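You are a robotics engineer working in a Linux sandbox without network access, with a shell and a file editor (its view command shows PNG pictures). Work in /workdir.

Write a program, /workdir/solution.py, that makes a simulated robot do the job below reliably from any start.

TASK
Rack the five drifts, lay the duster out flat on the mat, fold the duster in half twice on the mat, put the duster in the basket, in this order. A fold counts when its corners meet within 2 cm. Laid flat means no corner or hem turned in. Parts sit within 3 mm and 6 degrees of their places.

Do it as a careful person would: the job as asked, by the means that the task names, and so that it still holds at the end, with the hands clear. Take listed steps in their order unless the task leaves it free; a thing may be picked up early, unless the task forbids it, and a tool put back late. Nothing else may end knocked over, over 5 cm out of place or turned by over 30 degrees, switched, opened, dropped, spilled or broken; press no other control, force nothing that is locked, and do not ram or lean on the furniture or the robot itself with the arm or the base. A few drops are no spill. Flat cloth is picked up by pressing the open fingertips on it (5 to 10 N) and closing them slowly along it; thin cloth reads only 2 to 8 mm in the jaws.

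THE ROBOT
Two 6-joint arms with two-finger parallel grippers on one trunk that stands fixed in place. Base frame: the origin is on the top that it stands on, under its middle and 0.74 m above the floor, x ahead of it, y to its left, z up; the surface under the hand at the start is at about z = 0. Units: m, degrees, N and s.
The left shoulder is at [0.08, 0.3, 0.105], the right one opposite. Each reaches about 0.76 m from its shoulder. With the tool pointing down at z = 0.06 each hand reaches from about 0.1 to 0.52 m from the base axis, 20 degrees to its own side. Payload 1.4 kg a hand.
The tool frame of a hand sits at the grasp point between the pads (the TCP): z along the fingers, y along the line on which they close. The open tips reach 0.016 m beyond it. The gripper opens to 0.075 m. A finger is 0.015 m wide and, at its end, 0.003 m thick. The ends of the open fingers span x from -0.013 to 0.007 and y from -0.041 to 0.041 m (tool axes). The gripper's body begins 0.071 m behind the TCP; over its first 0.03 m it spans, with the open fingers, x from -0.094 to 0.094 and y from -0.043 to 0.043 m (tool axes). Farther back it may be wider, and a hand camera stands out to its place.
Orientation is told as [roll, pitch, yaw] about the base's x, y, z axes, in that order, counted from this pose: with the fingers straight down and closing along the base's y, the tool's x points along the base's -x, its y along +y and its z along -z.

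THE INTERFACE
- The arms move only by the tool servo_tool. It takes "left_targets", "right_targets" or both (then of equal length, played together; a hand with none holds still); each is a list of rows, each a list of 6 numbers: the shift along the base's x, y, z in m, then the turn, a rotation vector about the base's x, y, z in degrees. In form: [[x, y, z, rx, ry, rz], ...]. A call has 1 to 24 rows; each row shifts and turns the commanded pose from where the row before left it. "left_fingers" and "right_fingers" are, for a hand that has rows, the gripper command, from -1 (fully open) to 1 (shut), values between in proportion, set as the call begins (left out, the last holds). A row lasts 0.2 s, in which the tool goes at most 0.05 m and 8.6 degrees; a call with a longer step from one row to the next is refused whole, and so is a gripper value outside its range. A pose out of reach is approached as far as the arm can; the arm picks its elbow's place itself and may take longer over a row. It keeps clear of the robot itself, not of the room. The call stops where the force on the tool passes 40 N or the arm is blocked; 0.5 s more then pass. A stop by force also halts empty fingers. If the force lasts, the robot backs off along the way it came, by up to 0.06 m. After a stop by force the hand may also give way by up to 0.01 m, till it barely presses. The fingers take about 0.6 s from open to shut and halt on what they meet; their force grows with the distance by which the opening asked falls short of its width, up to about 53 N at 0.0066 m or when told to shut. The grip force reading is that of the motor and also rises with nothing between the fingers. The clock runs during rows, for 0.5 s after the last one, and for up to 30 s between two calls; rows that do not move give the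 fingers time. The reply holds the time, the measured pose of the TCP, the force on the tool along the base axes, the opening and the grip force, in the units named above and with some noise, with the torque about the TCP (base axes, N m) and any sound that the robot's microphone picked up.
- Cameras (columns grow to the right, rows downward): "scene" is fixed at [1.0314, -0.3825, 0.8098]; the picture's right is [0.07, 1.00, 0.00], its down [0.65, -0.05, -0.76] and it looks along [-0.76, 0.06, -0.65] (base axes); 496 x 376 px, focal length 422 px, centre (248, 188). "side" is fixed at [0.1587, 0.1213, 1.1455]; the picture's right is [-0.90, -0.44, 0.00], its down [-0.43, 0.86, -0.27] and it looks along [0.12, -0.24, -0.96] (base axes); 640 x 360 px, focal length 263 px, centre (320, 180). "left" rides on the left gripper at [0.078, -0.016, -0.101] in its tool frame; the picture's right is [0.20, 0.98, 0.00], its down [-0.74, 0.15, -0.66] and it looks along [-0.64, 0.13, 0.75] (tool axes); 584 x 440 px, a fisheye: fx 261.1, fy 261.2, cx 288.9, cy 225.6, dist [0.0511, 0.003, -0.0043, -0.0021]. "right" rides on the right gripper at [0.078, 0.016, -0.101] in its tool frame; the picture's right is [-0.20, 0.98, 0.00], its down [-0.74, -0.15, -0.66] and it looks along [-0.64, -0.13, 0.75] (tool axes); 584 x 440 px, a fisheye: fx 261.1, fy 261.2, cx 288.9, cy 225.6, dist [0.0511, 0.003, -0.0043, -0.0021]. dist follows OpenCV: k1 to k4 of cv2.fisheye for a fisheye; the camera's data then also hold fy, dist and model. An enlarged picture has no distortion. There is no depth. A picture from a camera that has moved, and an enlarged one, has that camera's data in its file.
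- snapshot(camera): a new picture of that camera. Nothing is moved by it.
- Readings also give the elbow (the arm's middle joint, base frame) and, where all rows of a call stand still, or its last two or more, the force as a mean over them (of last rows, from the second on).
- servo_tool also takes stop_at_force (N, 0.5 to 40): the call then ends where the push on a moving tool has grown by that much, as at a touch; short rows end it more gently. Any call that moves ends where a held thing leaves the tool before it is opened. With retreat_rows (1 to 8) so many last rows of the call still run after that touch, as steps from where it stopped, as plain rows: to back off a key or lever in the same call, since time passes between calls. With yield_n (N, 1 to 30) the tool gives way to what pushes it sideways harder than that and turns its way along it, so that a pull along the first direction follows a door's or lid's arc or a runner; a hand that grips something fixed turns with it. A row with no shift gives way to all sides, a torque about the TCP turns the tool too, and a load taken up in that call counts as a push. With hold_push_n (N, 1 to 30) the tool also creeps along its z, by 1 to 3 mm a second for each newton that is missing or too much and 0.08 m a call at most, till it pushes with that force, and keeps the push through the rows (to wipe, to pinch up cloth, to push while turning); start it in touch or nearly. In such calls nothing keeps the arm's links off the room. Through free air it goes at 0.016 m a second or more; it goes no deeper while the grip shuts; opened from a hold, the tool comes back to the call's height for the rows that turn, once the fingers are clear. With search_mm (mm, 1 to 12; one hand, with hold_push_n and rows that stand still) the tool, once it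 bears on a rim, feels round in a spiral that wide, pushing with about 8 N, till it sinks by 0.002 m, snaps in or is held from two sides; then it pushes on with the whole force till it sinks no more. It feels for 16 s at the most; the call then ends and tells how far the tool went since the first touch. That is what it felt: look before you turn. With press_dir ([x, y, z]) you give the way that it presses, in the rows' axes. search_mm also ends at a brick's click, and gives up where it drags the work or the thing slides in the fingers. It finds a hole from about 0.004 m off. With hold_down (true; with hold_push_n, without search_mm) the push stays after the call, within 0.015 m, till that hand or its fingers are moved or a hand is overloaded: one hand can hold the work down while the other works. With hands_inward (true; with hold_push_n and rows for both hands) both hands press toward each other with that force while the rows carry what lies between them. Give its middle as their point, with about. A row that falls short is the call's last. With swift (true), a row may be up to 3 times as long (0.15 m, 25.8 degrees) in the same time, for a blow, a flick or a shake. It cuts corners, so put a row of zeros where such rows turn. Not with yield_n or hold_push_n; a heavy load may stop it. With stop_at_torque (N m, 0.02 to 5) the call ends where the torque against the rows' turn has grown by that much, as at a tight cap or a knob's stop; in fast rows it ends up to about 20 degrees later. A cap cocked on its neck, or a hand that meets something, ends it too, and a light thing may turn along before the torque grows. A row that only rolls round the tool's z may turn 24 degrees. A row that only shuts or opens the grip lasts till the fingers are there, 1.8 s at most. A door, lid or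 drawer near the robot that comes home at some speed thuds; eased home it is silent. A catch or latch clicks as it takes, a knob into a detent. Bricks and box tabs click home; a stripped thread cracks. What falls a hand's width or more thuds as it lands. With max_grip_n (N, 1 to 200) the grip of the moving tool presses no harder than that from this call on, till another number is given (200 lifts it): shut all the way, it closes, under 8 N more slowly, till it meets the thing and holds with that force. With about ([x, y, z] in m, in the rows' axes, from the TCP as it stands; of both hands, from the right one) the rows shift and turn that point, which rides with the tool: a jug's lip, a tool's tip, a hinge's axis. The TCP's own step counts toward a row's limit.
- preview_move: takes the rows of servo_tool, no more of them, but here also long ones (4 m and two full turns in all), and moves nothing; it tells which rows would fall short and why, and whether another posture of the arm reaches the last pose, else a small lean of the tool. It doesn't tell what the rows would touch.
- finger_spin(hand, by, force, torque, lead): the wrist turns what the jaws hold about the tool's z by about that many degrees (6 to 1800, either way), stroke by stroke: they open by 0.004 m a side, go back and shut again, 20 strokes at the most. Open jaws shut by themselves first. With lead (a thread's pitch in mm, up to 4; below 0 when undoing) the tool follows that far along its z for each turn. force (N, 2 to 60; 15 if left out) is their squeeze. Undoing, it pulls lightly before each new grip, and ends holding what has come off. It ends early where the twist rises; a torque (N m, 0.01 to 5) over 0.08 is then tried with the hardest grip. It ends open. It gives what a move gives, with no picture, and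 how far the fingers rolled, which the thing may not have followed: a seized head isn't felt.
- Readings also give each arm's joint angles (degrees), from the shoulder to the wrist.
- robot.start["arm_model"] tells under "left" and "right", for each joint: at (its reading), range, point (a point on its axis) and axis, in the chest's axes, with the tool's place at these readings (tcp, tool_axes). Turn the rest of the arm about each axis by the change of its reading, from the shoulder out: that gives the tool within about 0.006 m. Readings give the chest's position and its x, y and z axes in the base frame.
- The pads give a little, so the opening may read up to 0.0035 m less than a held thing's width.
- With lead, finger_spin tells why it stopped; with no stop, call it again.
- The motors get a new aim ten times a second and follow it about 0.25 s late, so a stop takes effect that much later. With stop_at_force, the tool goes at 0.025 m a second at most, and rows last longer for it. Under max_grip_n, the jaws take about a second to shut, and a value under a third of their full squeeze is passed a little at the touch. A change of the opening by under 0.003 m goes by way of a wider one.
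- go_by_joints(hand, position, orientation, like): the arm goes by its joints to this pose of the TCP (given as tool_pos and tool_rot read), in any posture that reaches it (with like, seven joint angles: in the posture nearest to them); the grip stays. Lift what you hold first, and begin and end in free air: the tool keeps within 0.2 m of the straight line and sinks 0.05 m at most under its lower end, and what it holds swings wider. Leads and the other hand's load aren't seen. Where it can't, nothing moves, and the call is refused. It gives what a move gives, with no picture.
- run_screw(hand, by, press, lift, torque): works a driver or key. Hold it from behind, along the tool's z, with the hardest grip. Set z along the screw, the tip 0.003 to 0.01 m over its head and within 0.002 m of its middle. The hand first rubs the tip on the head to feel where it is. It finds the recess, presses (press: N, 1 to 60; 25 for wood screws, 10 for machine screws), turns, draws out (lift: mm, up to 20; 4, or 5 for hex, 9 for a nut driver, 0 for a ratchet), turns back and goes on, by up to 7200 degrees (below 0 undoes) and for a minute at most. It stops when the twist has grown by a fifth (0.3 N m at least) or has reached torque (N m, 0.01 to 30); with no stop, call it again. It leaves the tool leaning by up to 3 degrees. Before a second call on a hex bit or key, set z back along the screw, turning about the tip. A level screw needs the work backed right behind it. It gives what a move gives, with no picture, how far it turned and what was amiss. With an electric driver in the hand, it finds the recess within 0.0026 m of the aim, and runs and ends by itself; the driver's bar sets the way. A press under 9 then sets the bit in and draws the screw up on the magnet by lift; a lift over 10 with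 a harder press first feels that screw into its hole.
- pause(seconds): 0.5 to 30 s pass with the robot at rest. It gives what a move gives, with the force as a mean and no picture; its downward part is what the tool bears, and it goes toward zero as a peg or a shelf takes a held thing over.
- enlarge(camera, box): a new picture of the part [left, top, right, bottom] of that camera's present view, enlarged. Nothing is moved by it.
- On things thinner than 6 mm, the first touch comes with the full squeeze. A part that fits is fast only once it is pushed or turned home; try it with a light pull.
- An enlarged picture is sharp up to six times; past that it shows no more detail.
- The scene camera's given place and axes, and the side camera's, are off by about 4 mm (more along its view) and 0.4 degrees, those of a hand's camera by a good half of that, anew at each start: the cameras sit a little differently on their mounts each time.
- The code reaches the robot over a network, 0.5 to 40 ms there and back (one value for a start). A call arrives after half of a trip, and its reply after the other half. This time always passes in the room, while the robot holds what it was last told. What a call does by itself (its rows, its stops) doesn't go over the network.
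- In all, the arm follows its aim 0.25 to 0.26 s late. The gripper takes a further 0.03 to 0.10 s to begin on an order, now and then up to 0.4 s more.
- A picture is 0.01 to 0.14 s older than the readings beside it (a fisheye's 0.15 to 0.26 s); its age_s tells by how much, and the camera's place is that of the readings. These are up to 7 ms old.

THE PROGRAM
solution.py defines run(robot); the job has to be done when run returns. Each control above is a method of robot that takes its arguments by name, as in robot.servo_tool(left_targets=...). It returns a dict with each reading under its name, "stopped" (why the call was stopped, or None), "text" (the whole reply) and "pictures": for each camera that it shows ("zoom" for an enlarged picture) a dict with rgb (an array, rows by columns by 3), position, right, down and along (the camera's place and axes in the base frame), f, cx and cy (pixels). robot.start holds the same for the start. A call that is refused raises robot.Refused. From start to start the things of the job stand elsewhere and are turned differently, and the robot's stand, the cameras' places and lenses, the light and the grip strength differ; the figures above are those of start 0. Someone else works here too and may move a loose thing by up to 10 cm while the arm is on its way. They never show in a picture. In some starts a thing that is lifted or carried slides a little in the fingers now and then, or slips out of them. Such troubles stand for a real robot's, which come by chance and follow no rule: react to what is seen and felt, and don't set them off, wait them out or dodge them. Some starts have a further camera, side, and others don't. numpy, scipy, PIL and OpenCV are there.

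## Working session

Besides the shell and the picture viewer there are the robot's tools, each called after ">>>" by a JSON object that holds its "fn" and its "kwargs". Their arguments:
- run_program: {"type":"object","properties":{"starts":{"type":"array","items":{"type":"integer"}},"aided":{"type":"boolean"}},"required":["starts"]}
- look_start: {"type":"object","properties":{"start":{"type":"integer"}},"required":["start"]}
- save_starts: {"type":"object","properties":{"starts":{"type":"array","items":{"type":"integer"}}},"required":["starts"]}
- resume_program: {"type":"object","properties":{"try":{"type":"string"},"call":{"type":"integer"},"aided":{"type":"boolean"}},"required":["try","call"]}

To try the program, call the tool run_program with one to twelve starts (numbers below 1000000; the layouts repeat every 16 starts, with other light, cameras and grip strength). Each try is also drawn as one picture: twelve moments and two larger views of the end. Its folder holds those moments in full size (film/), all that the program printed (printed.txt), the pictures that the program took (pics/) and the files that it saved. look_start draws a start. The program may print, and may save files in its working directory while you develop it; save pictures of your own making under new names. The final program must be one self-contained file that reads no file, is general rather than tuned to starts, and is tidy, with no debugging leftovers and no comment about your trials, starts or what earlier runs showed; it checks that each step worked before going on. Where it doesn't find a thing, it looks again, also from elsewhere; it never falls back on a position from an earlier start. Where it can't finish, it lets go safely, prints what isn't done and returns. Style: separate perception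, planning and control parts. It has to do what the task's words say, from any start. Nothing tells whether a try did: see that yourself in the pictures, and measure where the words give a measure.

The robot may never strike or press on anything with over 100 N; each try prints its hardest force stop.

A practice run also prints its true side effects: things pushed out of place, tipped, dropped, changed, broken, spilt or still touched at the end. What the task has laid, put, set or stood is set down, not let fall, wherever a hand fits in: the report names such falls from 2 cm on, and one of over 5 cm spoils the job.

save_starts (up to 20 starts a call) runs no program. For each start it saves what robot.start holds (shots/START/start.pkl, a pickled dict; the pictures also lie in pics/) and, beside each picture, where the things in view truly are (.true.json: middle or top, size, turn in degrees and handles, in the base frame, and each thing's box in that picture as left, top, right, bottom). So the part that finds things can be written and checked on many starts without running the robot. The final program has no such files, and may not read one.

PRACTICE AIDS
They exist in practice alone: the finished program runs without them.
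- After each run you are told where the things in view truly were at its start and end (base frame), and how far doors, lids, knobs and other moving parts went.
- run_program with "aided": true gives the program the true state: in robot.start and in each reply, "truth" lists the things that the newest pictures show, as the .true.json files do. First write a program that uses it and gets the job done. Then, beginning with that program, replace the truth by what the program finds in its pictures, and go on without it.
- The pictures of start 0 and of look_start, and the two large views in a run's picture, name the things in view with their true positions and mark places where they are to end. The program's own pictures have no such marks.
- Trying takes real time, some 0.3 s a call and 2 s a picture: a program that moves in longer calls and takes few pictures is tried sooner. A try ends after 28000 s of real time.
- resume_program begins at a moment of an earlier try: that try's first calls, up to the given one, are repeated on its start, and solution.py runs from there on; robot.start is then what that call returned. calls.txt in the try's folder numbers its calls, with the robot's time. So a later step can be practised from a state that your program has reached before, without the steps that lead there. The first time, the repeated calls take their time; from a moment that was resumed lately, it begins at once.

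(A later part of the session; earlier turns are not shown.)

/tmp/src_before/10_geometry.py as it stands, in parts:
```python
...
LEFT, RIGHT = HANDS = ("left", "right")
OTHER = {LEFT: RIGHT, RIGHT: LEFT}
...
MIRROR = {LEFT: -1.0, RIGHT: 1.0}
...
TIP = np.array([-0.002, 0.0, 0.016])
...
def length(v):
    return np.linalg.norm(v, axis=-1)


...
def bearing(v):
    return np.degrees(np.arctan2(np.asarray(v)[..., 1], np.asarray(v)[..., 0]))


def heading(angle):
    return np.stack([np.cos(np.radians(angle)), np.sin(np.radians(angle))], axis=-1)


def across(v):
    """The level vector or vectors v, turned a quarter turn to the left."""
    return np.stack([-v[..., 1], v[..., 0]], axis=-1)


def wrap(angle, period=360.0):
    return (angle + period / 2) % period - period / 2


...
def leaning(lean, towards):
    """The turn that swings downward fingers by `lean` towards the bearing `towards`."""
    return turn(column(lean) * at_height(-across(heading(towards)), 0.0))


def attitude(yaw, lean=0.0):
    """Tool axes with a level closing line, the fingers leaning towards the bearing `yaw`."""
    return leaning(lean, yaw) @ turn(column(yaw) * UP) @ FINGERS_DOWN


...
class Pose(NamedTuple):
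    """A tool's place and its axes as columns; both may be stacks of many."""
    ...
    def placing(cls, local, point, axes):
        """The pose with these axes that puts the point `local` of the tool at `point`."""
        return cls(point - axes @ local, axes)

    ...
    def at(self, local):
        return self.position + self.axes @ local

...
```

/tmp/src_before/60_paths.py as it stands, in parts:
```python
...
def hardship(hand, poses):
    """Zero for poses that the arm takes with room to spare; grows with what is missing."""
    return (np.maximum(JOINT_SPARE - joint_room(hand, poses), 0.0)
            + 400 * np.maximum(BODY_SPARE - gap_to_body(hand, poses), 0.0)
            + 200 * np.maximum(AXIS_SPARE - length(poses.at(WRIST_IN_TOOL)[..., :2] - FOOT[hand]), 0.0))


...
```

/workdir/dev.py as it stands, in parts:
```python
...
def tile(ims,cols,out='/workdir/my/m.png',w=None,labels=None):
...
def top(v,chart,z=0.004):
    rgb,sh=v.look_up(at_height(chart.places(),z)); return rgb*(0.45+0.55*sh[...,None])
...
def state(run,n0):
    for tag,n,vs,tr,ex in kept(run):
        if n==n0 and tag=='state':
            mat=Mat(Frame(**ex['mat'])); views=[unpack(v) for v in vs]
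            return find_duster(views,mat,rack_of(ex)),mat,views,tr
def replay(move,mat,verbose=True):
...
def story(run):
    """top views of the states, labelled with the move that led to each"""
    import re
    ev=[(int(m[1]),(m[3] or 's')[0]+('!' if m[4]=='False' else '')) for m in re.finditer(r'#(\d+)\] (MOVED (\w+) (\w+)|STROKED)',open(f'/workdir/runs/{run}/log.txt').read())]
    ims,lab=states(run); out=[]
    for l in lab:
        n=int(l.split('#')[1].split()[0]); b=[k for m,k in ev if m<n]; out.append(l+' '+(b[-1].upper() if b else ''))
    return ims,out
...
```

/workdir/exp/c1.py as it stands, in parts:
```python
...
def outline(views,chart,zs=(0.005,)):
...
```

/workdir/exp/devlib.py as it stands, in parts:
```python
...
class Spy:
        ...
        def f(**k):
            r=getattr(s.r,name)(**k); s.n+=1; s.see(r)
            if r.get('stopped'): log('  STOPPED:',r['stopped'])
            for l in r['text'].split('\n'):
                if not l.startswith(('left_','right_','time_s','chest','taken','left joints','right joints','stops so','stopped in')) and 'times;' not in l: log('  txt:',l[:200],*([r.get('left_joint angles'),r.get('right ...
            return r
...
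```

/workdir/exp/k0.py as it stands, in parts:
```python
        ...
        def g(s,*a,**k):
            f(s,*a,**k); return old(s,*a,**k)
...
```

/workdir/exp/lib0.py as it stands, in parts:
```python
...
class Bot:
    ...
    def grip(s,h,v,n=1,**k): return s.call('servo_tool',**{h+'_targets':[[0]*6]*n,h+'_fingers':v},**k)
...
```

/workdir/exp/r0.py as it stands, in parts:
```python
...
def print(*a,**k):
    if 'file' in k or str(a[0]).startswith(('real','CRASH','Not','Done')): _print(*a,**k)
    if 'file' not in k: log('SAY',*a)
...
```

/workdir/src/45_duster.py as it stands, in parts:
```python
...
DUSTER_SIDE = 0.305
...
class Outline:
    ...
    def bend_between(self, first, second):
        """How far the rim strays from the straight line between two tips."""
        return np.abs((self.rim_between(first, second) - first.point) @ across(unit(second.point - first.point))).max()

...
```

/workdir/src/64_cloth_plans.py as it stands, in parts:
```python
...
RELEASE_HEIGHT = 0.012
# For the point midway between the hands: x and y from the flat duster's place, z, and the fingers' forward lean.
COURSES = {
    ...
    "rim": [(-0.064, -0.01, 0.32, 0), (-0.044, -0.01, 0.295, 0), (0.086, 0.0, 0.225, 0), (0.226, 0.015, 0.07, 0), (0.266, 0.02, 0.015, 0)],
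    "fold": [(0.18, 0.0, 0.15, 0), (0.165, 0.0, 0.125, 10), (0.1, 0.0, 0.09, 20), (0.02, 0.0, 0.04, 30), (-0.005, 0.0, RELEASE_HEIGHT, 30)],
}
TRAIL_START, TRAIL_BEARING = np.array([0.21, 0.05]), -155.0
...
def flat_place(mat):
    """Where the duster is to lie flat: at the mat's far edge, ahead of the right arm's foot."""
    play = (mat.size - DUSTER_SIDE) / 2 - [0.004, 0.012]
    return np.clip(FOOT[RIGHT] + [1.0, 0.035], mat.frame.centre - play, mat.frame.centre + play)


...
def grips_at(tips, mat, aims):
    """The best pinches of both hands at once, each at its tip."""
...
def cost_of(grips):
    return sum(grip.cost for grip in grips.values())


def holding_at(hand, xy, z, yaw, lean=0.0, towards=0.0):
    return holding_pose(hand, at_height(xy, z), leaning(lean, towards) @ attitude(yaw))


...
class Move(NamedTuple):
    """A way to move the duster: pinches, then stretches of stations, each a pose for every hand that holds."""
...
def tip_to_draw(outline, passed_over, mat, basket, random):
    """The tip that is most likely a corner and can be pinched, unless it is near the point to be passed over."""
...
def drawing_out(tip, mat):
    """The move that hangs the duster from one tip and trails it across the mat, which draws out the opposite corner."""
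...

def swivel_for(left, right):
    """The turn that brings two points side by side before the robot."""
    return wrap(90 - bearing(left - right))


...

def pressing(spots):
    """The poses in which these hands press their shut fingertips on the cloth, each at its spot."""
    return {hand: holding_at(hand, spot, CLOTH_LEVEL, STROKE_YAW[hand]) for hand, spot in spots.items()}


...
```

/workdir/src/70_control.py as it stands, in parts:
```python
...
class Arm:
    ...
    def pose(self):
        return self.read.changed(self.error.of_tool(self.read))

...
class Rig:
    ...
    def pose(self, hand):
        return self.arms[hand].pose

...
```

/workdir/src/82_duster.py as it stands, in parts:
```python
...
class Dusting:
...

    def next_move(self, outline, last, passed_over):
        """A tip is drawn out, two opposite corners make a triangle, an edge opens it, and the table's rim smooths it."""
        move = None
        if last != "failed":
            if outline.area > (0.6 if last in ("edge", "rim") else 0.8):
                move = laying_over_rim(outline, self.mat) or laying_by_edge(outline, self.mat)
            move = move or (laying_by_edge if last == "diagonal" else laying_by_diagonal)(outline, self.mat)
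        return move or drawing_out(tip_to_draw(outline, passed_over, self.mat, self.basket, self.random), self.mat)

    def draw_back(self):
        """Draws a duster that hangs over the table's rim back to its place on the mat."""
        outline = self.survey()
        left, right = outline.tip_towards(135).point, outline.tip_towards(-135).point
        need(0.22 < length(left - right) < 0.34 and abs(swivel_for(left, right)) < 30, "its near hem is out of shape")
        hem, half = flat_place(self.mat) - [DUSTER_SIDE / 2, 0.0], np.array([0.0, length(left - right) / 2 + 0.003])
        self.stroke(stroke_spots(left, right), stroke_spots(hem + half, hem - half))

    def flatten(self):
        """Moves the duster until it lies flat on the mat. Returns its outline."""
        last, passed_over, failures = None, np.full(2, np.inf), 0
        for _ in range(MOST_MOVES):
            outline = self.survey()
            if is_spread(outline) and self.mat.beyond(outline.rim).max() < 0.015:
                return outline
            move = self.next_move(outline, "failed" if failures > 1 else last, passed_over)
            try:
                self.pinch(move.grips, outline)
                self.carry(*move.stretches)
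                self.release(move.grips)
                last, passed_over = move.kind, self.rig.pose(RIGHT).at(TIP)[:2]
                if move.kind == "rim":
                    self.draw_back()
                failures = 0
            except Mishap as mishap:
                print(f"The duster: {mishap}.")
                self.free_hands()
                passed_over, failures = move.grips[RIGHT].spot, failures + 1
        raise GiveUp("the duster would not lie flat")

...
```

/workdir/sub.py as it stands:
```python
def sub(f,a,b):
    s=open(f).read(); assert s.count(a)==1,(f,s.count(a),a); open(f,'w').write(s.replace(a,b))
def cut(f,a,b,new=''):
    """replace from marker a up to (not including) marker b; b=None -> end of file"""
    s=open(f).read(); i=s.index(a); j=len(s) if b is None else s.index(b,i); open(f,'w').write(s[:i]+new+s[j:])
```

View /workdir/my/m.png

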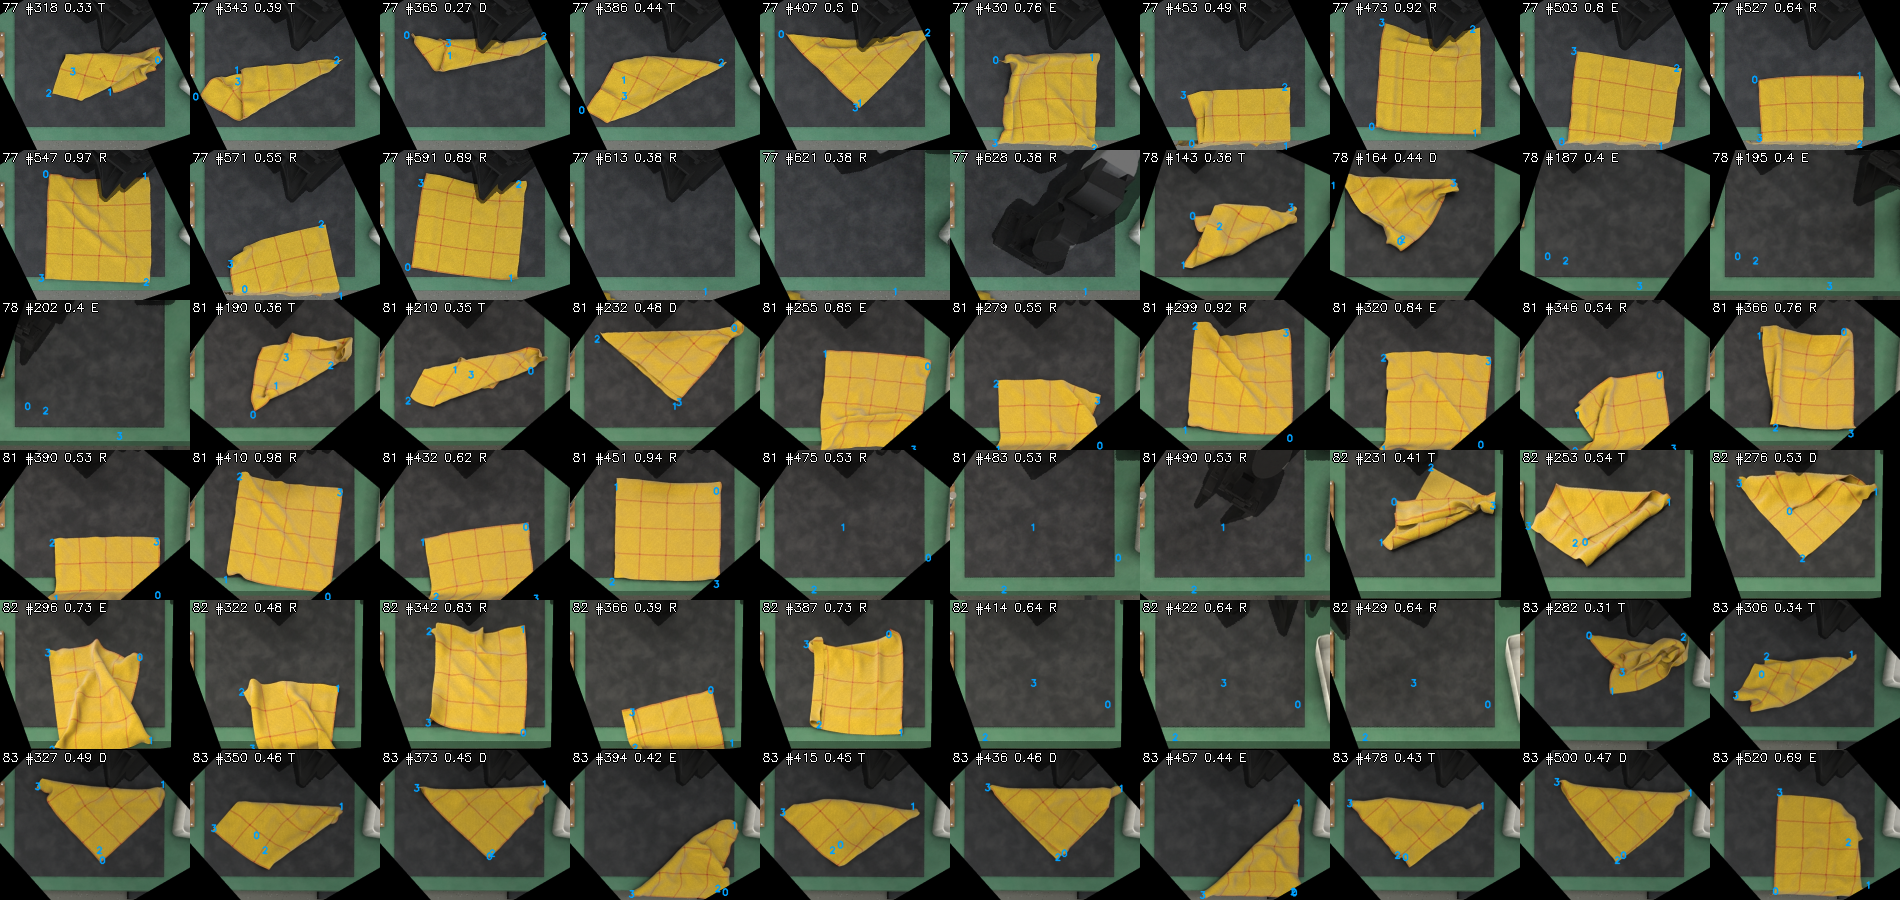

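```bash
cd /workdir && python3 - <<'E'
from dev import *
I=[];L=[]
for r in (76,79,80):
    i,l=story(f'036_start{r}'); I+=i[1:]; L+=l[1:]
tile(I,10,w=190,labels=L)
E
for r in 77 81 82; do grep -v -e "TRUE" -e "  area" runs/036_start$r/log.txt | tail -7 | cut -c1-220; done; grep -h -B3 -A1 -E "SAY The duster" runs/036_start7[234]/log.txt runs/036_start80/log.txt | grep -v -e TRUE -e "  area" | cut -c1-330; grep -h -A2 "MOVED edge" runs/036*/log.txt | grep shut | cut -c1-100
```

```text
[750s #561]   shut {'left': (0.0018, 53.3), 'right': (0.0026, 53.4)}
[783s #581]   press {'left': ([323.1, -162.7, 7.2], 2.2), 'right': ([412.6, -403.3, 1.9], 7.5)}
[801s #593] MOVED rim True {'left': ([162.1, -145.0], -42, 5, 0.055, 14), 'right': ([139.9, -409.5], 21, 20, 0.057, 46)}
[814s #601]   press {'left': ([161.5, -143.6, 5.5], 7.5), 'right': ([136.0, -407.7, 6.4], 10.0)}
[819s #603]   shut {'left': (0.0024, 53.0), 'right': (0.0026, 52.9)}
[850s #630] SAY Not done the duster was not found
[850s #630] SAY real 1196 cpu 52
[601s #422]   shut {'left': (0.002, 33.4), 'right': (0.0034, 8.7)}
[632s #441]   press {'left': ([306.4, -141.8, 6.2], 8.5), 'right': ([345.3, -402.1, 5.3], 9.5)}
[649s #453] MOVED rim True {'left': ([152.6, -132.2], -41, 0, 0.055, 10), 'right': ([141.5, -410.4], 23, 20, 0.059, 54)}
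[665s #462]   press {'left': ([150.9, -131.4, 6.1], 10.0), 'right': ([137.6, -409.3, 5.6], 10.7)}
[675s #465]   shut {'left': (0.0022, 53.2), 'right': (0.0028, 25.6)}
[708s #492] SAY Not done the duster was not found
[708s #492] SAY real 979 cpu 49
[526s #376]   press {'left': ([378.2, -155.9, 10.3], 7.5), 'right': ([433.3, -373.7, 3.0], 7.9)}
[547s #389] MOVED rim True {'left': ([179.2, -167.9], -10, 10, 0.055, 27), 'right': ([194.8, -403.6], 66, 5, 0.055, 41)}
[563s #399]   press {'left': ([178.5, -165.1, 7.9], 6.3), 'right': ([195.8, -404.5, 2.1], 10.4)}
[574s #403]   shut {'left': (0.004, 53.9), 'right': (0.004, 16.8)}
[587s #407]   txt: left hand out of reach, approached as far as the arm can: row 1 (row 1: the arm can't take that pose from this posture; short by 0.0 m and 3.0 degrees) [39.9, 60.9, 0.0, 42.0, 35.2, 86.3, 26.1] [-3.2, 
[609s #431] SAY Not done the duster was not found
[609s #431] SAY real 802 cpu 43
[448s #314]   shut {'right': (0.002, 53.5), 'left': (0.0035, 53.9)}
[469s #326] SAY The duster: its near hem is out of shape.
--
[580s #398] MOVED rim True {'left': ([236.6, -180.7], -37, 20, 0.055, 23), 'right': ([240.5, -386.0], 65, 25, 0.055, 54)}
[596s #408]   press {'left': ([237.6, -179.9, 7.8], 7.3), 'right': ([239.1, -383.9, 5.0], 10.1)}
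[604s #410]   shut {'left': (0.0035, 17.4), 'right': (0.0008, 54.1)}
[608s #411] SAY The duster: it slipped out of the fingers.
--
[497s #355] MOVED rim True {'left': ([179.1, -144.1], -66, 5, 0.055, 5), 'right': ([147.1, -388.4], -114, 20, 0.061, 117)}
[502s #356]   txt: right hand out of reach, approached as far as the arm can: row 13 (row 13: the arm would meet the robot's body; short by 0.003 m and 1.0 degrees) [75.8, 54.0, 0.0, 36.2, 80.7, 91.6, 9.2] [-76.5, -9.7, 0.0, 132.4, 72.3, 79.0, 32.0]
[502s #356] SAY The duster: the way was blocked.
--
[512s #368]   txt: right hand out of reach, approached as far as the arm can: row 2 (row 2: the arm would meet the robot's body; short by 0.013 m and 2.0 degrees) [75.6, 56.2, 0.0, 36.6, 80.6, 91.8, 9.2] [-76.1, -8.4, 0.0, 133.0, 70.9, 79.0, 32.3]
[515s #370]   txt: right hand out of reach, approached as far as the arm can: row 2 (row 2: the arm would meet the robot's body; short by 0.006 m and 0.0 degrees) [75.6, 56.2, 0.0, 41.1, 76.7, 92.0, 9.7] [-76.4, -7.4, 0.0, 137.2, 64.6, 79.2, 32.5]
[516s #371]   txt: right hand out of reach, approached as far as the arm can: row 4 (row 4: the arm would meet the robot's body; short by 0.005 m and 1.0 degrees) [75.6, 55.5, 0.0, 45.4, 73.0, 92.0, 9.7] [-75.3, -4.1, 0.0, 136.9, 63.5, 79.8, 32.6]
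[516s #371] SAY The duster: the hand did not get down to it.
--
[543s #390]   shut {'right': (0.0, 41.8)}
[550s #395]   press {'right': ([424.7, -400.1, 13.8], 10.0)}
[554s #397]   shut {'right': (0.0, 42.1)}
[554s #397] SAY The duster: the fingers missed it.
--
[399s #287]   press {'right': ([217.3, -402.6, 3.5], 10.0), 'left': ([228.7, -171.4, 6.9], 9.0)}
[403s #289]   shut {'right': (0.0027, 49.4), 'left': (0.0105, 47.2)}
[406s #290]   txt: right hand out of reach, approached as far as the arm can: row 10 (row 10: joint 4 at its end (1 is at the shoulder); short by 0.008 m and 3.0 degrees) [70.7, 13.9, 0.0, 63.2, 50.6, 89.0, 5.9] [-87.6, -42.3, 0.0, 102.1, 89.0, 59.0, 37.1]
[406s #290] SAY The duster: the move was cut short.
--
[254s #199] MOVED tip True {'right': ([184.4, -95.7], 59, 0, 0.055, 54)}
[261s #201]   txt: right hand out of reach, approached as far as the arm can: row 1 (row 1: the arm would meet the other arm; short by 0.005 m and 3.0 degrees) [41.1, -4.6, 0.0, 72.7, 66.4, 54.7, 56.9] [51.5, -1.8, 0.0, 103.0, 75.5, 90.4, 8.0]
[261s #201] SAY The duster: the way was blocked.
[326s #243]   shut {'left': (0.0023, 54.0), 'right': (0.0023, 53.9)}
[563s #387]   shut {'left': (0.0023, 54.3), 'right': (0.0027, 53.8)}
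[256s #200]   shut {'left': (0.0023, 52.6), 'right': (0.0031, 23.3)}
[369s #267]   shut {'left': (0.002, 51.7), 'right': (0.0027, 12.4)}
[514s #357]   shut {'left': (0.0023, 52.2), 'right': (0.002, 52.1)}
[265s #210]   shut {'left': (0.002, 50.6), 'right': (0.0031, 12.1)}
[374s #276]   shut {'left': (0.0022, 50.8), 'right': (0.0029, 36.8)}
[627s #424]   shut {'left': (0.002, 51.1), 'right': (0.0024, 19.0)}
[331s #244]   shut {'right': (0.0024, 31.0), 'left': (0.0024, 56.5)}
[514s #421]   shut {'left': (0.0022, 53.5), 'right': (0.0026, 7.2)}
[619s #486]   shut {'left': (0.0, 40.9), 'right': (0.0031, 22.3)}
[223s #177]   shut {'right': (0.0027, 59.1), 'left': (0.0029, 58.8)}
[467s #359]   shut {'left': (0.0026, 13.7), 'right': (0.0026, 9.6)}
[573s #422]   shut {'left': (0.0033, 50.6), 'right': (0.0026, 9.4)}
[366s #265]   shut {'left': (0.0032, 17.2), 'right': (0.0018, 53.6)}
[300s #246]   shut {'left': (0.0031, 18.3), 'right': (0.0022, 53.5)}
[414s #311]   shut {'left': (0.002, 53.0), 'right': (0.0025, 20.9)}
[372s #287]   shut {'left': (0.0022, 54.1), 'right': (0.0029, 22.8)}
[464s #385]   shut {'left': (0.0037, 14.9), 'right': (0.0019, 58.0)}
[569s #448]   shut {'left': (0.0041, 15.3), 'right': (0.0024, 57.8)}
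[676s #511]   shut {'left': (0.0036, 19.2), 'right': (0.0027, 11.3)}
```

View /workdir/my/m.png

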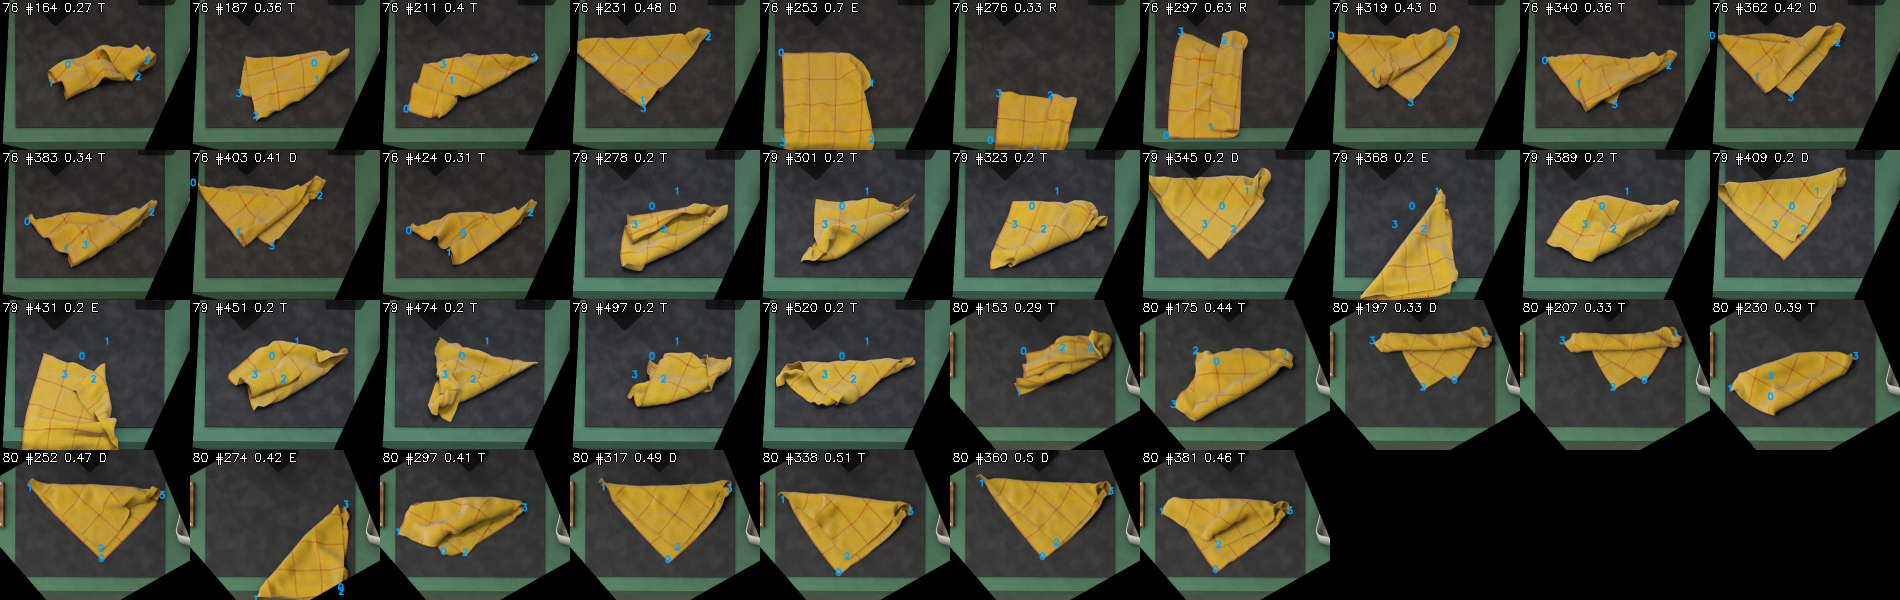

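```bash
cd /workdir && ls runs/036_start78/film; grep -v -e "  area" runs/036_start78/log.txt | tail -12 | cut -c1-200; sed -n 176,190p runs/036_start78/calls.txt | tr '\n' ';'; python3 - <<'E'
from dev import *
fs=sorted(glob.glob('runs/036_start78/film/*.png'))
print(fs)
tile([cv2.imread(f)[:,:,::-1] for f in fs[-6:]],3,w=500,labels=[f[-12:] for f in fs[-6:]])
E
```

```text
00_0s.png
01_16s.png
02_43s.png
03_63s.png
04_80s.png
05_104s.png
06_125s.png
07_155s.png
08_179s.png
09_203s.png
10_245s.png
11_256s.png
[169s #145] MOVED diagonal True {'left': ([252.1, -21.5], -26, 0, 0.055, 5), 'right': ([394.6, -318.0], -62, 0, 0.055, 24)}
[180s #153]   press {'left': ([251.1, -21.3, 2.7], 9.0), 'right': ([393.2, -318.1, -2.3], 10.8)}
[188s #155]   shut {'left': (0.0032, 18.0), 'right': (0.0019, 59.3)}
[203s #164] STATE TRUE [[0.328, -0.257, 0.005], [0.161, -0.46, 0.01], [0.323, -0.25, 0.005], [0.153, -0.097, 0.007]] 0.44 0.042
[203s #166] MOVED edge True {'right': ([169.2, -374.0], 31, 20, 0.064, 80), 'left': ([175.6, -109.7], -56, 5, 0.055, 8)}
[218s #175]   press {'right': ([165.8, -373.9, 4.4], 10.3), 'left': ([174.9, -106.2, 3.1], 9.5)}
[223s #177]   shut {'right': (0.0027, 59.1), 'left': (0.0029, 58.8)}
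[244s #187] STATE TRUE [[0.373, -0.385, -0.737], [0.568, -0.465, -0.739], [0.387, -0.331, -0.739], [0.463, -0.109, -0.734]] 0.4 -0.709
[251s #195] STATE TRUE [[0.373, -0.385, -0.737], [0.568, -0.465, -0.739], [0.387, -0.331, -0.739], [0.463, -0.109, -0.734]] 0.4 -0.709
[256s #202] STATE TRUE [[0.373, -0.385, -0.737], [0.568, -0.465, -0.739], [0.387, -0.331, -0.739], [0.463, -0.109, -0.734]] 0.4 -0.709
[256s #204] SAY Not done the duster was not found
[256s #204] SAY real 355 cpu 20
176 221.6 s servo_tool;177 223.0 s servo_tool;178 227.7 s servo_tool;179 233.6 s servo_tool;180 235.3 s servo_tool;181 237.5 s servo_tool;182 243.0 s servo_tool;183 244.0 s servo_tool;184 244.1 s enlarge;185 244.1 s enlarge;186 244.2 s snapshot;187 244.3 s snapshot;188 244.8 s snapshot;189 244.9 s snapshot;190 250.5 s servo_tool;['runs/036_start78/film/00_0s.png', 'runs/036_start78/film/01_16s.png', 'runs/036_start78/film/02_43s.png', 'runs/036_start78/film/03_63s.png', 'runs/036_start78/film/04_80s.png', 'runs/036_start78/film/05_104s.png', 'runs/036_start78/film/06_125s.png', 'runs/036_start78/film/07_155s.png', 'runs/036_start78/film/08_179s.png', 'runs/036_start78/film/09_203s.png', 'runs/036_start78/film/10_245s.png', 'runs/036_start78/film/11_256s.png']
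```

View /workdir/my/m.png

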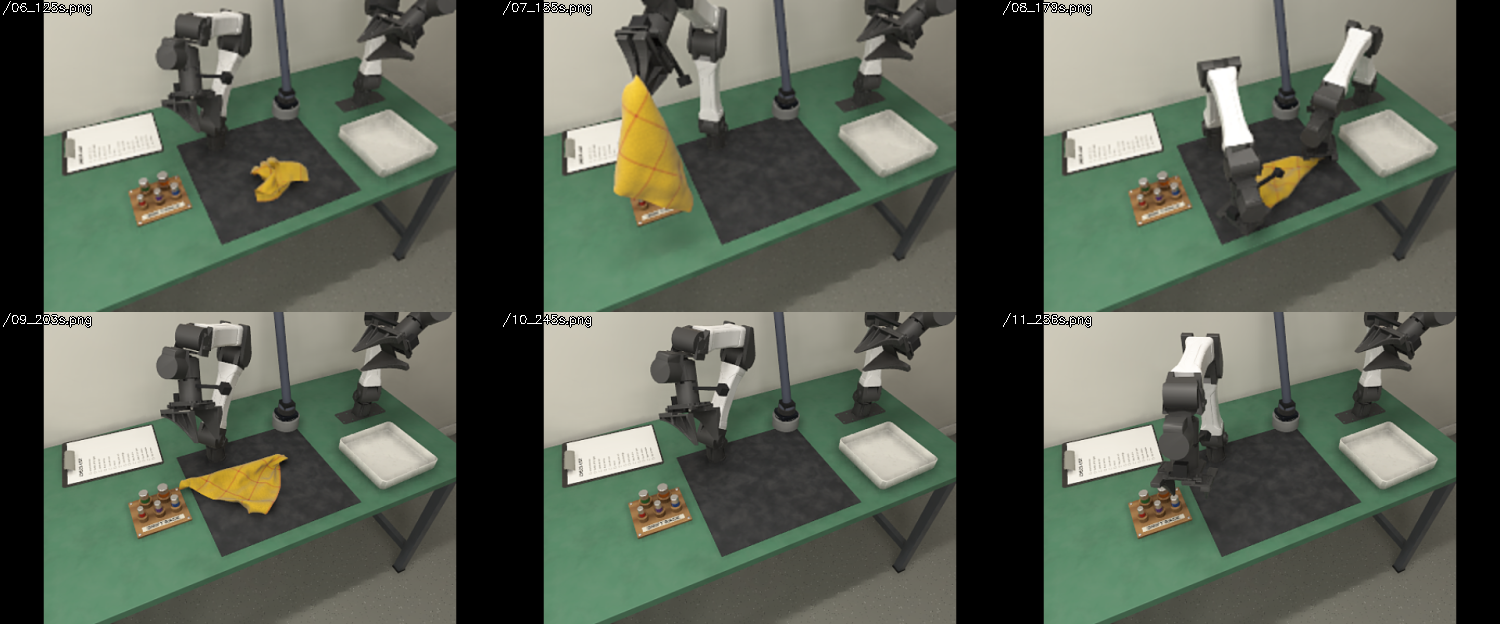

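```bash
cd /workdir && python3 - <<'E'
from dev import *
for h,y in ((LEFT,-0.125),(RIGHT,-0.395)):
  for x,z in ((0.17,0.3),(0.2,0.3),(0.24,0.3),(0.2,0.27),(0.3,0.21),(0.4,0.005),(0.43,0.07),(0.48,0.015)):
    out=[]
    for fwd in (-20,0,20,40,60):
        side=np.arange(-70,71,5.0)
        P=Pose.placing(TIP,np.array([x,y,z]),leaning(side,-90)@leaning(fwd,0)@attitude(-90))
        ok=hardship(h,P)<0.5
        out.append(f'f{fwd}: '+(f'{side[ok].min():.0f}..{side[ok].max():.0f}' if ok.any() else '-'))
    print(h,x,z,' | '.join(out))
E
```

```text
left 0.17 0.3 f-20: 50..70 | f0: 45..70 | f20: 40..70 | f40: - | f60: -
left 0.2 0.3 f-20: 55..70 | f0: 45..70 | f20: 40..70 | f40: - | f60: -
left 0.24 0.3 f-20: 60..70 | f0: 50..70 | f20: 40..70 | f40: 35..70 | f60: -
left 0.2 0.27 f-20: 50..70 | f0: 40..70 | f20: 35..70 | f40: - | f60: -
left 0.3 0.21 f-20: 50..70 | f0: 40..70 | f20: 30..70 | f40: 20..70 | f60: 5..70
left 0.4 0.005 f-20: 45..70 | f0: 25..70 | f20: 10..70 | f40: -5..70 | f60: -25..70
left 0.43 0.07 f-20: 60..70 | f0: 40..70 | f20: 20..70 | f40: 5..70 | f60: -20..70
left 0.48 0.015 f-20: - | f0: 45..70 | f20: 25..70 | f40: 10..70 | f60: -15..70
right 0.17 0.3 f-20: - | f0: - | f20: - | f40: - | f60: -
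right 0.2 0.3 f-20: - | f0: - | f20: - | f40: - | f60: -
right 0.24 0.3 f-20: - | f0: - | f20: - | f40: 20..45 | f60: 15..40
right 0.2 0.27 f-20: - | f0: - | f20: - | f40: - | f60: -
right 0.3 0.21 f-20: - | f0: - | f20: 0..70 | f40: -30..70 | f60: -65..60
right 0.4 0.005 f-20: 10..35 | f0: -40..65 | f20: -65..70 | f40: -70..70 | f60: -55..35
right 0.43 0.07 f-20: - | f0: -15..65 | f20: -55..70 | f40: -70..70 | f60: -50..70
right 0.48 0.015 f-20: - | f0: -20..65 | f20: -60..70 | f40: -70..70 | f60: -45..70
```

```bash
cd /workdir && cp -r src /tmp/src_036
python3 - <<'E'
from sub import *
f='src/64_cloth_plans.py'
cut(f,'''# For the point midway''','''    "fold":''','''# The bearing from the right hand to the left one; then, for the point midway between them:
# x and y from the flat duster's place, z, and the fingers' forward lean.
COURSES = {
    "diagonal": (130, [(0.125, 0.11, 0.245, 0), (0.105, 0.09, 0.2, 0), (0.05, 0.045, 0.15, 0), (-0.01, -0.01, 0.05, 0), (-0.03, -0.03, RELEASE_HEIGHT, 0)]),
    "edge": (90, [(0.25, 0.03, 0.345, 40), (0.25, 0.02, 0.1, 40), (0.19, 0.01, 0.05, 30), (0.0, 0.0, 0.035, 10), (-0.13, 0.0, RELEASE_HEIGHT, 0)]),
''')
sub(f,'''"fold": [(0.18''','''"fold": (90, [(0.18''')
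sub(f,'''RELEASE_HEIGHT, 30)],\n}''','''RELEASE_HEIGHT, 30)]),\n}''')
cut(f,'def swivel_for','def pressing','''def swivel_for(kind, left, right):
    """The turn that brings two points side by side as a course of this kind wants them."""
    return wrap(COURSES[kind][0] - bearing(left - right))


def laying(kind, grips, span, mat):
    """The move that hangs the duster between both hands and trails it onto the mat along the course of its kind."""
    left, right = grips[LEFT].spot, grips[RIGHT].spot
    swivel, middle, apart = swivel_for(kind, left, right), (left + right) / 2, length(left - right)

    def station(centre, z, lean=0.0, share=1.0):
        half = heading(bearing(left - right) + share * swivel) * min(span, apart + share * (span - apart)) / 2
        return {hand: holding_at(hand, centre - MIRROR[hand] * half, z, grip.yaw + share * swivel, lean) for hand, grip in grips.items()}

    top, *rest = np.array(COURSES[kind][1]) + np.append(flat_place(mat), [0, 0])
    up = [station(middle + share * (top[:2] - middle), rise * top[2], share * top[3], share)
          for share, rise in ((0.2, 0.45), (0.6, 0.85), (1.0, 1.0))]
    return Move(kind, grips, [up, [station(point[:2], *point[2:]) for point in rest]])


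def best_grips(kind, pairs, mat):
    """The best pinches at one of these pairs of tips, each given as left, right and an extra cost; or None."""
    options = []
    for left, right, extra in pairs:
        swivel = swivel_for(kind, left.point, right.point)
        if -60 < swivel < 115 and max(left.point[0], right.point[0]) < mat.table_rim - 0.005:
            grips = grips_at({LEFT: left, RIGHT: right}, mat, {LEFT: -45 - swivel, RIGHT: -swivel})
            if cost_of(grips) < 250:
                options.append((cost_of(grips) + extra, grips))
    return min(options, key=lambda option: option[0], default=(0, None))[1]


def span_of(grips):
    return length(grips[LEFT].spot - grips[RIGHT].spot)


def laying_by_diagonal(outline, mat):
    """The move that lays the duster as a triangle, held by two opposite corners, or None."""
    pairs = [(left, right, 0) for left, right in itertools.permutations(outline.tips, 2)
             if length(left.point - right.point) > 0.365 and max(left.cover, right.cover) < 0.36]
    grips = best_grips("diagonal", pairs, mat)
    return grips and laying("diagonal", grips, min(span_of(grips) + 0.015, 0.385), mat)


def laying_by_edge(outline, mat):
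    """The move that hangs the duster by one edge beyond the table's rim and draws it back over the rim, or None.

    Of a triangle it takes one end and the upper layer at the apex.
    """
    def upper_layer(tip, other):
        is_apex = outline.area < 0.62 and length(tip.point - outline.middle) < length(other.point - outline.middle)
        return tip._replace(point=tip.point + 0.018 * is_apex * tip.inward)

    pairs = []
    for left, right in itertools.permutations(outline.tips, 2):
        edge = left.point - right.point
        bend, misfit = outline.bend_between(left, right), length(edge) - DUSTER_SIDE
        turns_over = (outline.middle - right.point) @ across(edge) > 0
        if -0.06 < misfit < 0.025 and max(left.cover, right.cover) < 0.36 and bend < 0.035:
            extra = 2000 * (bend + abs(misfit)) + 300 * turns_over + 3 * abs(bearing(edge))
            pairs.append((upper_layer(left, right), upper_layer(right, left), extra))
    grips = best_grips("edge", pairs, mat)
    return grips and laying("edge", grips, min(span_of(grips) + 0.003, 0.272), mat)


''')
f='src/82_duster.py'
cut(f,'    def next_move','    def flatten','''    def next_move(self, outline, last, passed_over):
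        """A tip is drawn out, two opposite corners make a triangle, and its edges are drawn over the table's rim."""
        move = None
        if last == "diagonal" or (last != "failed" and outline.area > (0.6 if last == "edge" else 0.75)):
            move = laying_by_edge(outline, self.mat)
        if last not in ("failed", "diagonal"):
            move = move or laying_by_diagonal(outline, self.mat)
        return move or drawing_out(tip_to_draw(outline, passed_over, self.mat, self.basket, self.random), self.mat)

''')
sub(f,'''self.rig.pose(RIGHT).at(TIP)[:2]
                if move.kind == "rim":
                    self.draw_back()
''','''self.rig.pose(min(move.grips)).at(TIP)[:2]
''')
E
python3 - <<'E'
from dev import *
o,mat,vs,tr=state('036_start74',411)
t=time.time(); m=laying_by_edge(o,mat); print(time.time()-t,{h:(g.spot,g.yaw,g.opening,g.cost,np.degrees(np.arccos(-g.pose.axes[2,2]))) for h,g in m.grips.items()}); replay(m,mat)
o,mat,vs,tr=state('036_start74',232)
m=laying_by_diagonal(o,mat); print({h:(g.spot,g.yaw,g.opening,g.cost) for h,g in m.grips.items()}); replay(m,mat)
E
```

```text
0.852116584777832 {'left': (array([ 0.4358, -0.1357]), np.float64(-97.45012887891423), np.float64(0.06255555555555556), np.float64(75.45457345389512), np.float64(39.99999999999999)), 'right': (array([ 0.1613, -0.1293]), np.float64(-40.260885707010715), np.float64(0.055), np.float64(25.10246411839036), np.float64(0.0))}
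l [ 0.45 -0.13  0.07] [ 44  49  49  50  68 -42] b0.192 r [ 0.17 -0.15  0.06] [ 43 -19 130  66  92  79] b0.054 gap 0.075
l [ 0.46 -0.13  0.1 ] [ 46  45  51  48  78 -38] b0.183 r [ 0.19 -0.16  0.1 ] [ 38 -22 125  71  93  70] b0.073 gap 0.065
l [ 0.47 -0.12  0.13] [ 48  43  49  49  88 -34] b0.176 r [ 0.2  -0.18  0.13] [ 33 -24 119  75  94  60] b0.094 gap 0.058
l [ 0.47 -0.11  0.16] [ 50  44  43  52  99 -31] b0.168 r [ 0.21 -0.19  0.16] [ 28 -24 113  79  93  50] b0.092 gap 0.055
l [ 0.49 -0.11  0.19] [ 49  39  48  45 101 -24] b0.172 r [ 0.25 -0.22  0.19] [ 21 -21 103  80  96  34] b0.072 gap 0.055
l [ 0.5  -0.1   0.22] [ 48  35  50  40 103 -17] b0.175 r [ 0.28 -0.25  0.22] [ 15 -17  93  81  96  18] b0.062 gap 0.062
l [ 0.51 -0.09  0.26] [ 47  32  51  36 107  -9] b0.177 r [ 0.32 -0.28  0.26] [  8 -13  83  80  95   2] b0.065 gap 0.076
l [ 0.52 -0.08  0.29] [ 47  31  49  34 111  -2] b0.179 r [ 0.35 -0.3   0.29] [  2  -8  73  79  91 -13] b0.083 gap 0.096
l [ 0.52 -0.09  0.31] [ 47  30  52  28 113   5] b0.179 r [ 0.4  -0.32  0.31] [  0  -3  68  75  92 -24] b0.110 gap 0.094
l [ 0.52 -0.09  0.32] [ 47  28  54  24 115  13] b0.178 r [ 0.44 -0.34  0.32] [ -2   3  62  71  91 -35] b0.137 gap 0.099
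l [ 0.52 -0.1   0.33] [ 47  28  56  19 118  21] b0.177 r [ 0.48 -0.35  0.33] [ -4   9  55  68  89 -45] b0.165 gap 0.108
l [ 0.53 -0.1   0.34] [ 48  28  56  16 122  28] b0.175 r [ 0.53 -0.37  0.34] [ -6  16  47  65  87 -56] b0.192 gap 0.118

l [ 0.53 -0.1   0.26] [ 48  32  57  23 122  30] b0.175 r [ 0.53 -0.37  0.26] [ -6   9  74  49  86 -56] b0.229 gap 0.110
l [ 0.53 -0.11  0.18] [ 48  40  53  32 121  32] b0.175 r [ 0.53 -0.38  0.18] [ -7   9  91  37  86 -56] b0.245 gap 0.100
l [ 0.53 -0.11  0.1 ] [ 48  53  40  44 119  33] b0.180 r [ 0.53 -0.38  0.1 ] [ -7  13 102  25  85 -57] b0.253 gap 0.090
l [ 0.51 -0.11  0.08] [ 49  52  45  45 118  35] b0.175 r [ 0.51 -0.38  0.08] [ -8  12 105  26  85 -58] b0.244 gap 0.091
l [ 0.49 -0.12  0.07] [ 50  51  49  45 116  38] b0.171 r [ 0.49 -0.39  0.07] [ -9  11 109  27  85 -59] b0.235 gap 0.092
l [ 0.47 -0.12  0.05] [ 51  50  52  45 114  40] b0.167 r [ 0.47 -0.39  0.05] [-10  10 112  28  85 -60] b0.222 gap 0.093
l [ 0.4  -0.12  0.04] [ 54  50  49  59 110  46] b0.152 r [ 0.4  -0.39  0.04] [-12   3 119  35  85 -62] b0.181 gap 0.088
l [ 0.34 -0.13  0.04] [ 58  52  45  70 105  51] b0.137 r [ 0.34 -0.4   0.04] [-14  -4 125  43  86 -65] b0.145 gap 0.083
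l [ 0.28 -0.13  0.04] [62 54 42 80 99 56] b0.121 r [ 0.28 -0.4   0.04] [-18 -11 132  50  87 -69] b0.098 gap 0.078
l [ 0.23 -0.13  0.03] [66 49 53 76 96 60] b0.099 r [ 0.23 -0.4   0.03] [-23 -11 133  58  85 -74] b0.073 gap 0.084
l [ 0.19 -0.13  0.02] [70 46 61 73 93 63] b0.074 r [ 0.19 -0.4   0.02] [-30 -10 135  64  84 -81] b0.050 gap 0.091
l [ 0.15 -0.13  0.01] [73 43 67 70 90 67] b0.055 r [ 0.15 -0.4   0.01] [-36  -8 137  68  86 -88] b0.031 gap 0.090

{'left': (array([ 0.239 , -0.1369]), np.float64(-52.11513814482491), np.float64(0.055), np.float64(12.147853884901913)), 'right': (array([ 0.3726, -0.4974]), np.float64(-74.53366806326562), np.float64(0.055), np.float64(20.901771695960917))}
l [ 0.24 -0.13  0.05] [67 46 52 72 92 15] b0.099 r [ 0.38 -0.49  0.05] [-35  28  81  69  90  39] b0.143 gap 0.135
l [ 0.24 -0.12  0.07] [66 44 51 74 91 15] b0.098 r [ 0.39 -0.48  0.07] [-33  27  79  71  90  40] b0.141 gap 0.133
l [ 0.24 -0.12  0.09] [65 42 50 76 90 16] b0.099 r [ 0.4  -0.47  0.09] [-31  26  76  73  90  41] b0.138 gap 0.131
l [ 0.25 -0.11  0.11] [64 41 49 79 90 16] b0.092 r [ 0.4  -0.46  0.11] [-29  25  73  76  90  41] b0.135 gap 0.130
l [ 0.25 -0.1   0.13] [63 35 53 77 90 16] b0.096 r [ 0.42 -0.44  0.13] [-26  22  72  76  89  43] b0.139 gap 0.129
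l [ 0.25 -0.08  0.16] [61 29 56 77 90 17] b0.096 r [ 0.44 -0.42  0.16] [-23  20  69  75  88  44] b0.142 gap 0.130
l [ 0.26 -0.07  0.18] [60 25 58 77 89 18] b0.095 r [ 0.45 -0.4   0.18] [-20  19  66  75  88  45] b0.145 gap 0.131
l [ 0.26 -0.06  0.21] [58 21 58 77 89 18] b0.098 r [ 0.47 -0.38  0.21] [-17  18  63  75  88  47] b0.147 gap 0.134
l [ 0.27 -0.04  0.22] [57 17 61 76 89 19] b0.101 r [ 0.48 -0.36  0.22] [-14  18  62  73  87  48] b0.154 gap 0.136
l [ 0.27 -0.03  0.23] [55 14 63 76 89 19] b0.105 r [ 0.5  -0.34  0.23] [-11  19  60  71  87  49] b0.160 gap 0.138
l [ 0.27 -0.02  0.24] [54 12 65 75 89 19] b0.106 r [ 0.51 -0.32  0.24] [-8 19 58 69 87 50] b0.166 gap 0.140
l [ 0.28 -0.01  0.25] [52  9 66 75 89 20] b0.107 r [ 0.53 -0.3   0.24] [-5 20 56 67 87 50] b0.172 gap 0.144

l [ 0.27 -0.01  0.23] [53 10 68 74 89 21] b0.107 r [ 0.52 -0.31  0.23] [-6 22 55 71 87 49] b0.163 gap 0.140
l [ 0.27 -0.02  0.21] [54 11 69 74 89 22] b0.100 r [ 0.51 -0.32  0.21] [-7 24 54 74 88 49] b0.154 gap 0.137
l [ 0.26 -0.03  0.2 ] [55 13 70 73 88 23] b0.092 r [ 0.51 -0.32  0.2 ] [-8 26 53 76 88 48] b0.146 gap 0.134
l [ 0.24 -0.04  0.18] [59 17 68 75 89 27] b0.073 r [ 0.49 -0.34  0.18] [-10  25  58  77  88  45] b0.140 gap 0.127
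l [ 0.22 -0.06  0.17] [62 22 65 78 89 30] b0.056 r [ 0.47 -0.35  0.17] [-12  25  62  78  88  43] b0.135 gap 0.122
l [ 0.2  -0.07  0.15] [65 27 61 81 88 33] b0.043 r [ 0.45 -0.37  0.15] [-14  24  65  78  89  41] b0.129 gap 0.117
l [ 0.18 -0.09  0.12] [68 33 60 80 89 41] b0.028 r [ 0.43 -0.39  0.12] [-17  24  73  75  89  38] b0.130 gap 0.115
l [ 0.16 -0.11  0.08] [71 39 58 80 89 49] b0.028 r [ 0.41 -0.4   0.08] [-21  25  80  71  89  34] b0.129 gap 0.116
l [ 0.14 -0.13  0.05] [74 46 54 81 89 56] b0.040 r [ 0.39 -0.42  0.05] [-24  27  85  68  90  31] b0.125 gap 0.086
l [ 0.14 -0.13  0.04] [75 48 53 80 89 53] b0.038 r [ 0.38 -0.43  0.04] [-25  26  88  65  90  30] b0.127 gap 0.073
l [ 0.13 -0.14  0.02] [76 50 52 79 89 49] b0.037 r [ 0.38 -0.44  0.02] [-26  26  91  62  90  28] b0.127 gap 0.061
l [ 0.12 -0.15  0.01] [78 53 50 78 89 45] b0.034 r [ 0.37 -0.44  0.01] [-28  26  94  59  90  27] b0.128 gap 0.050
```

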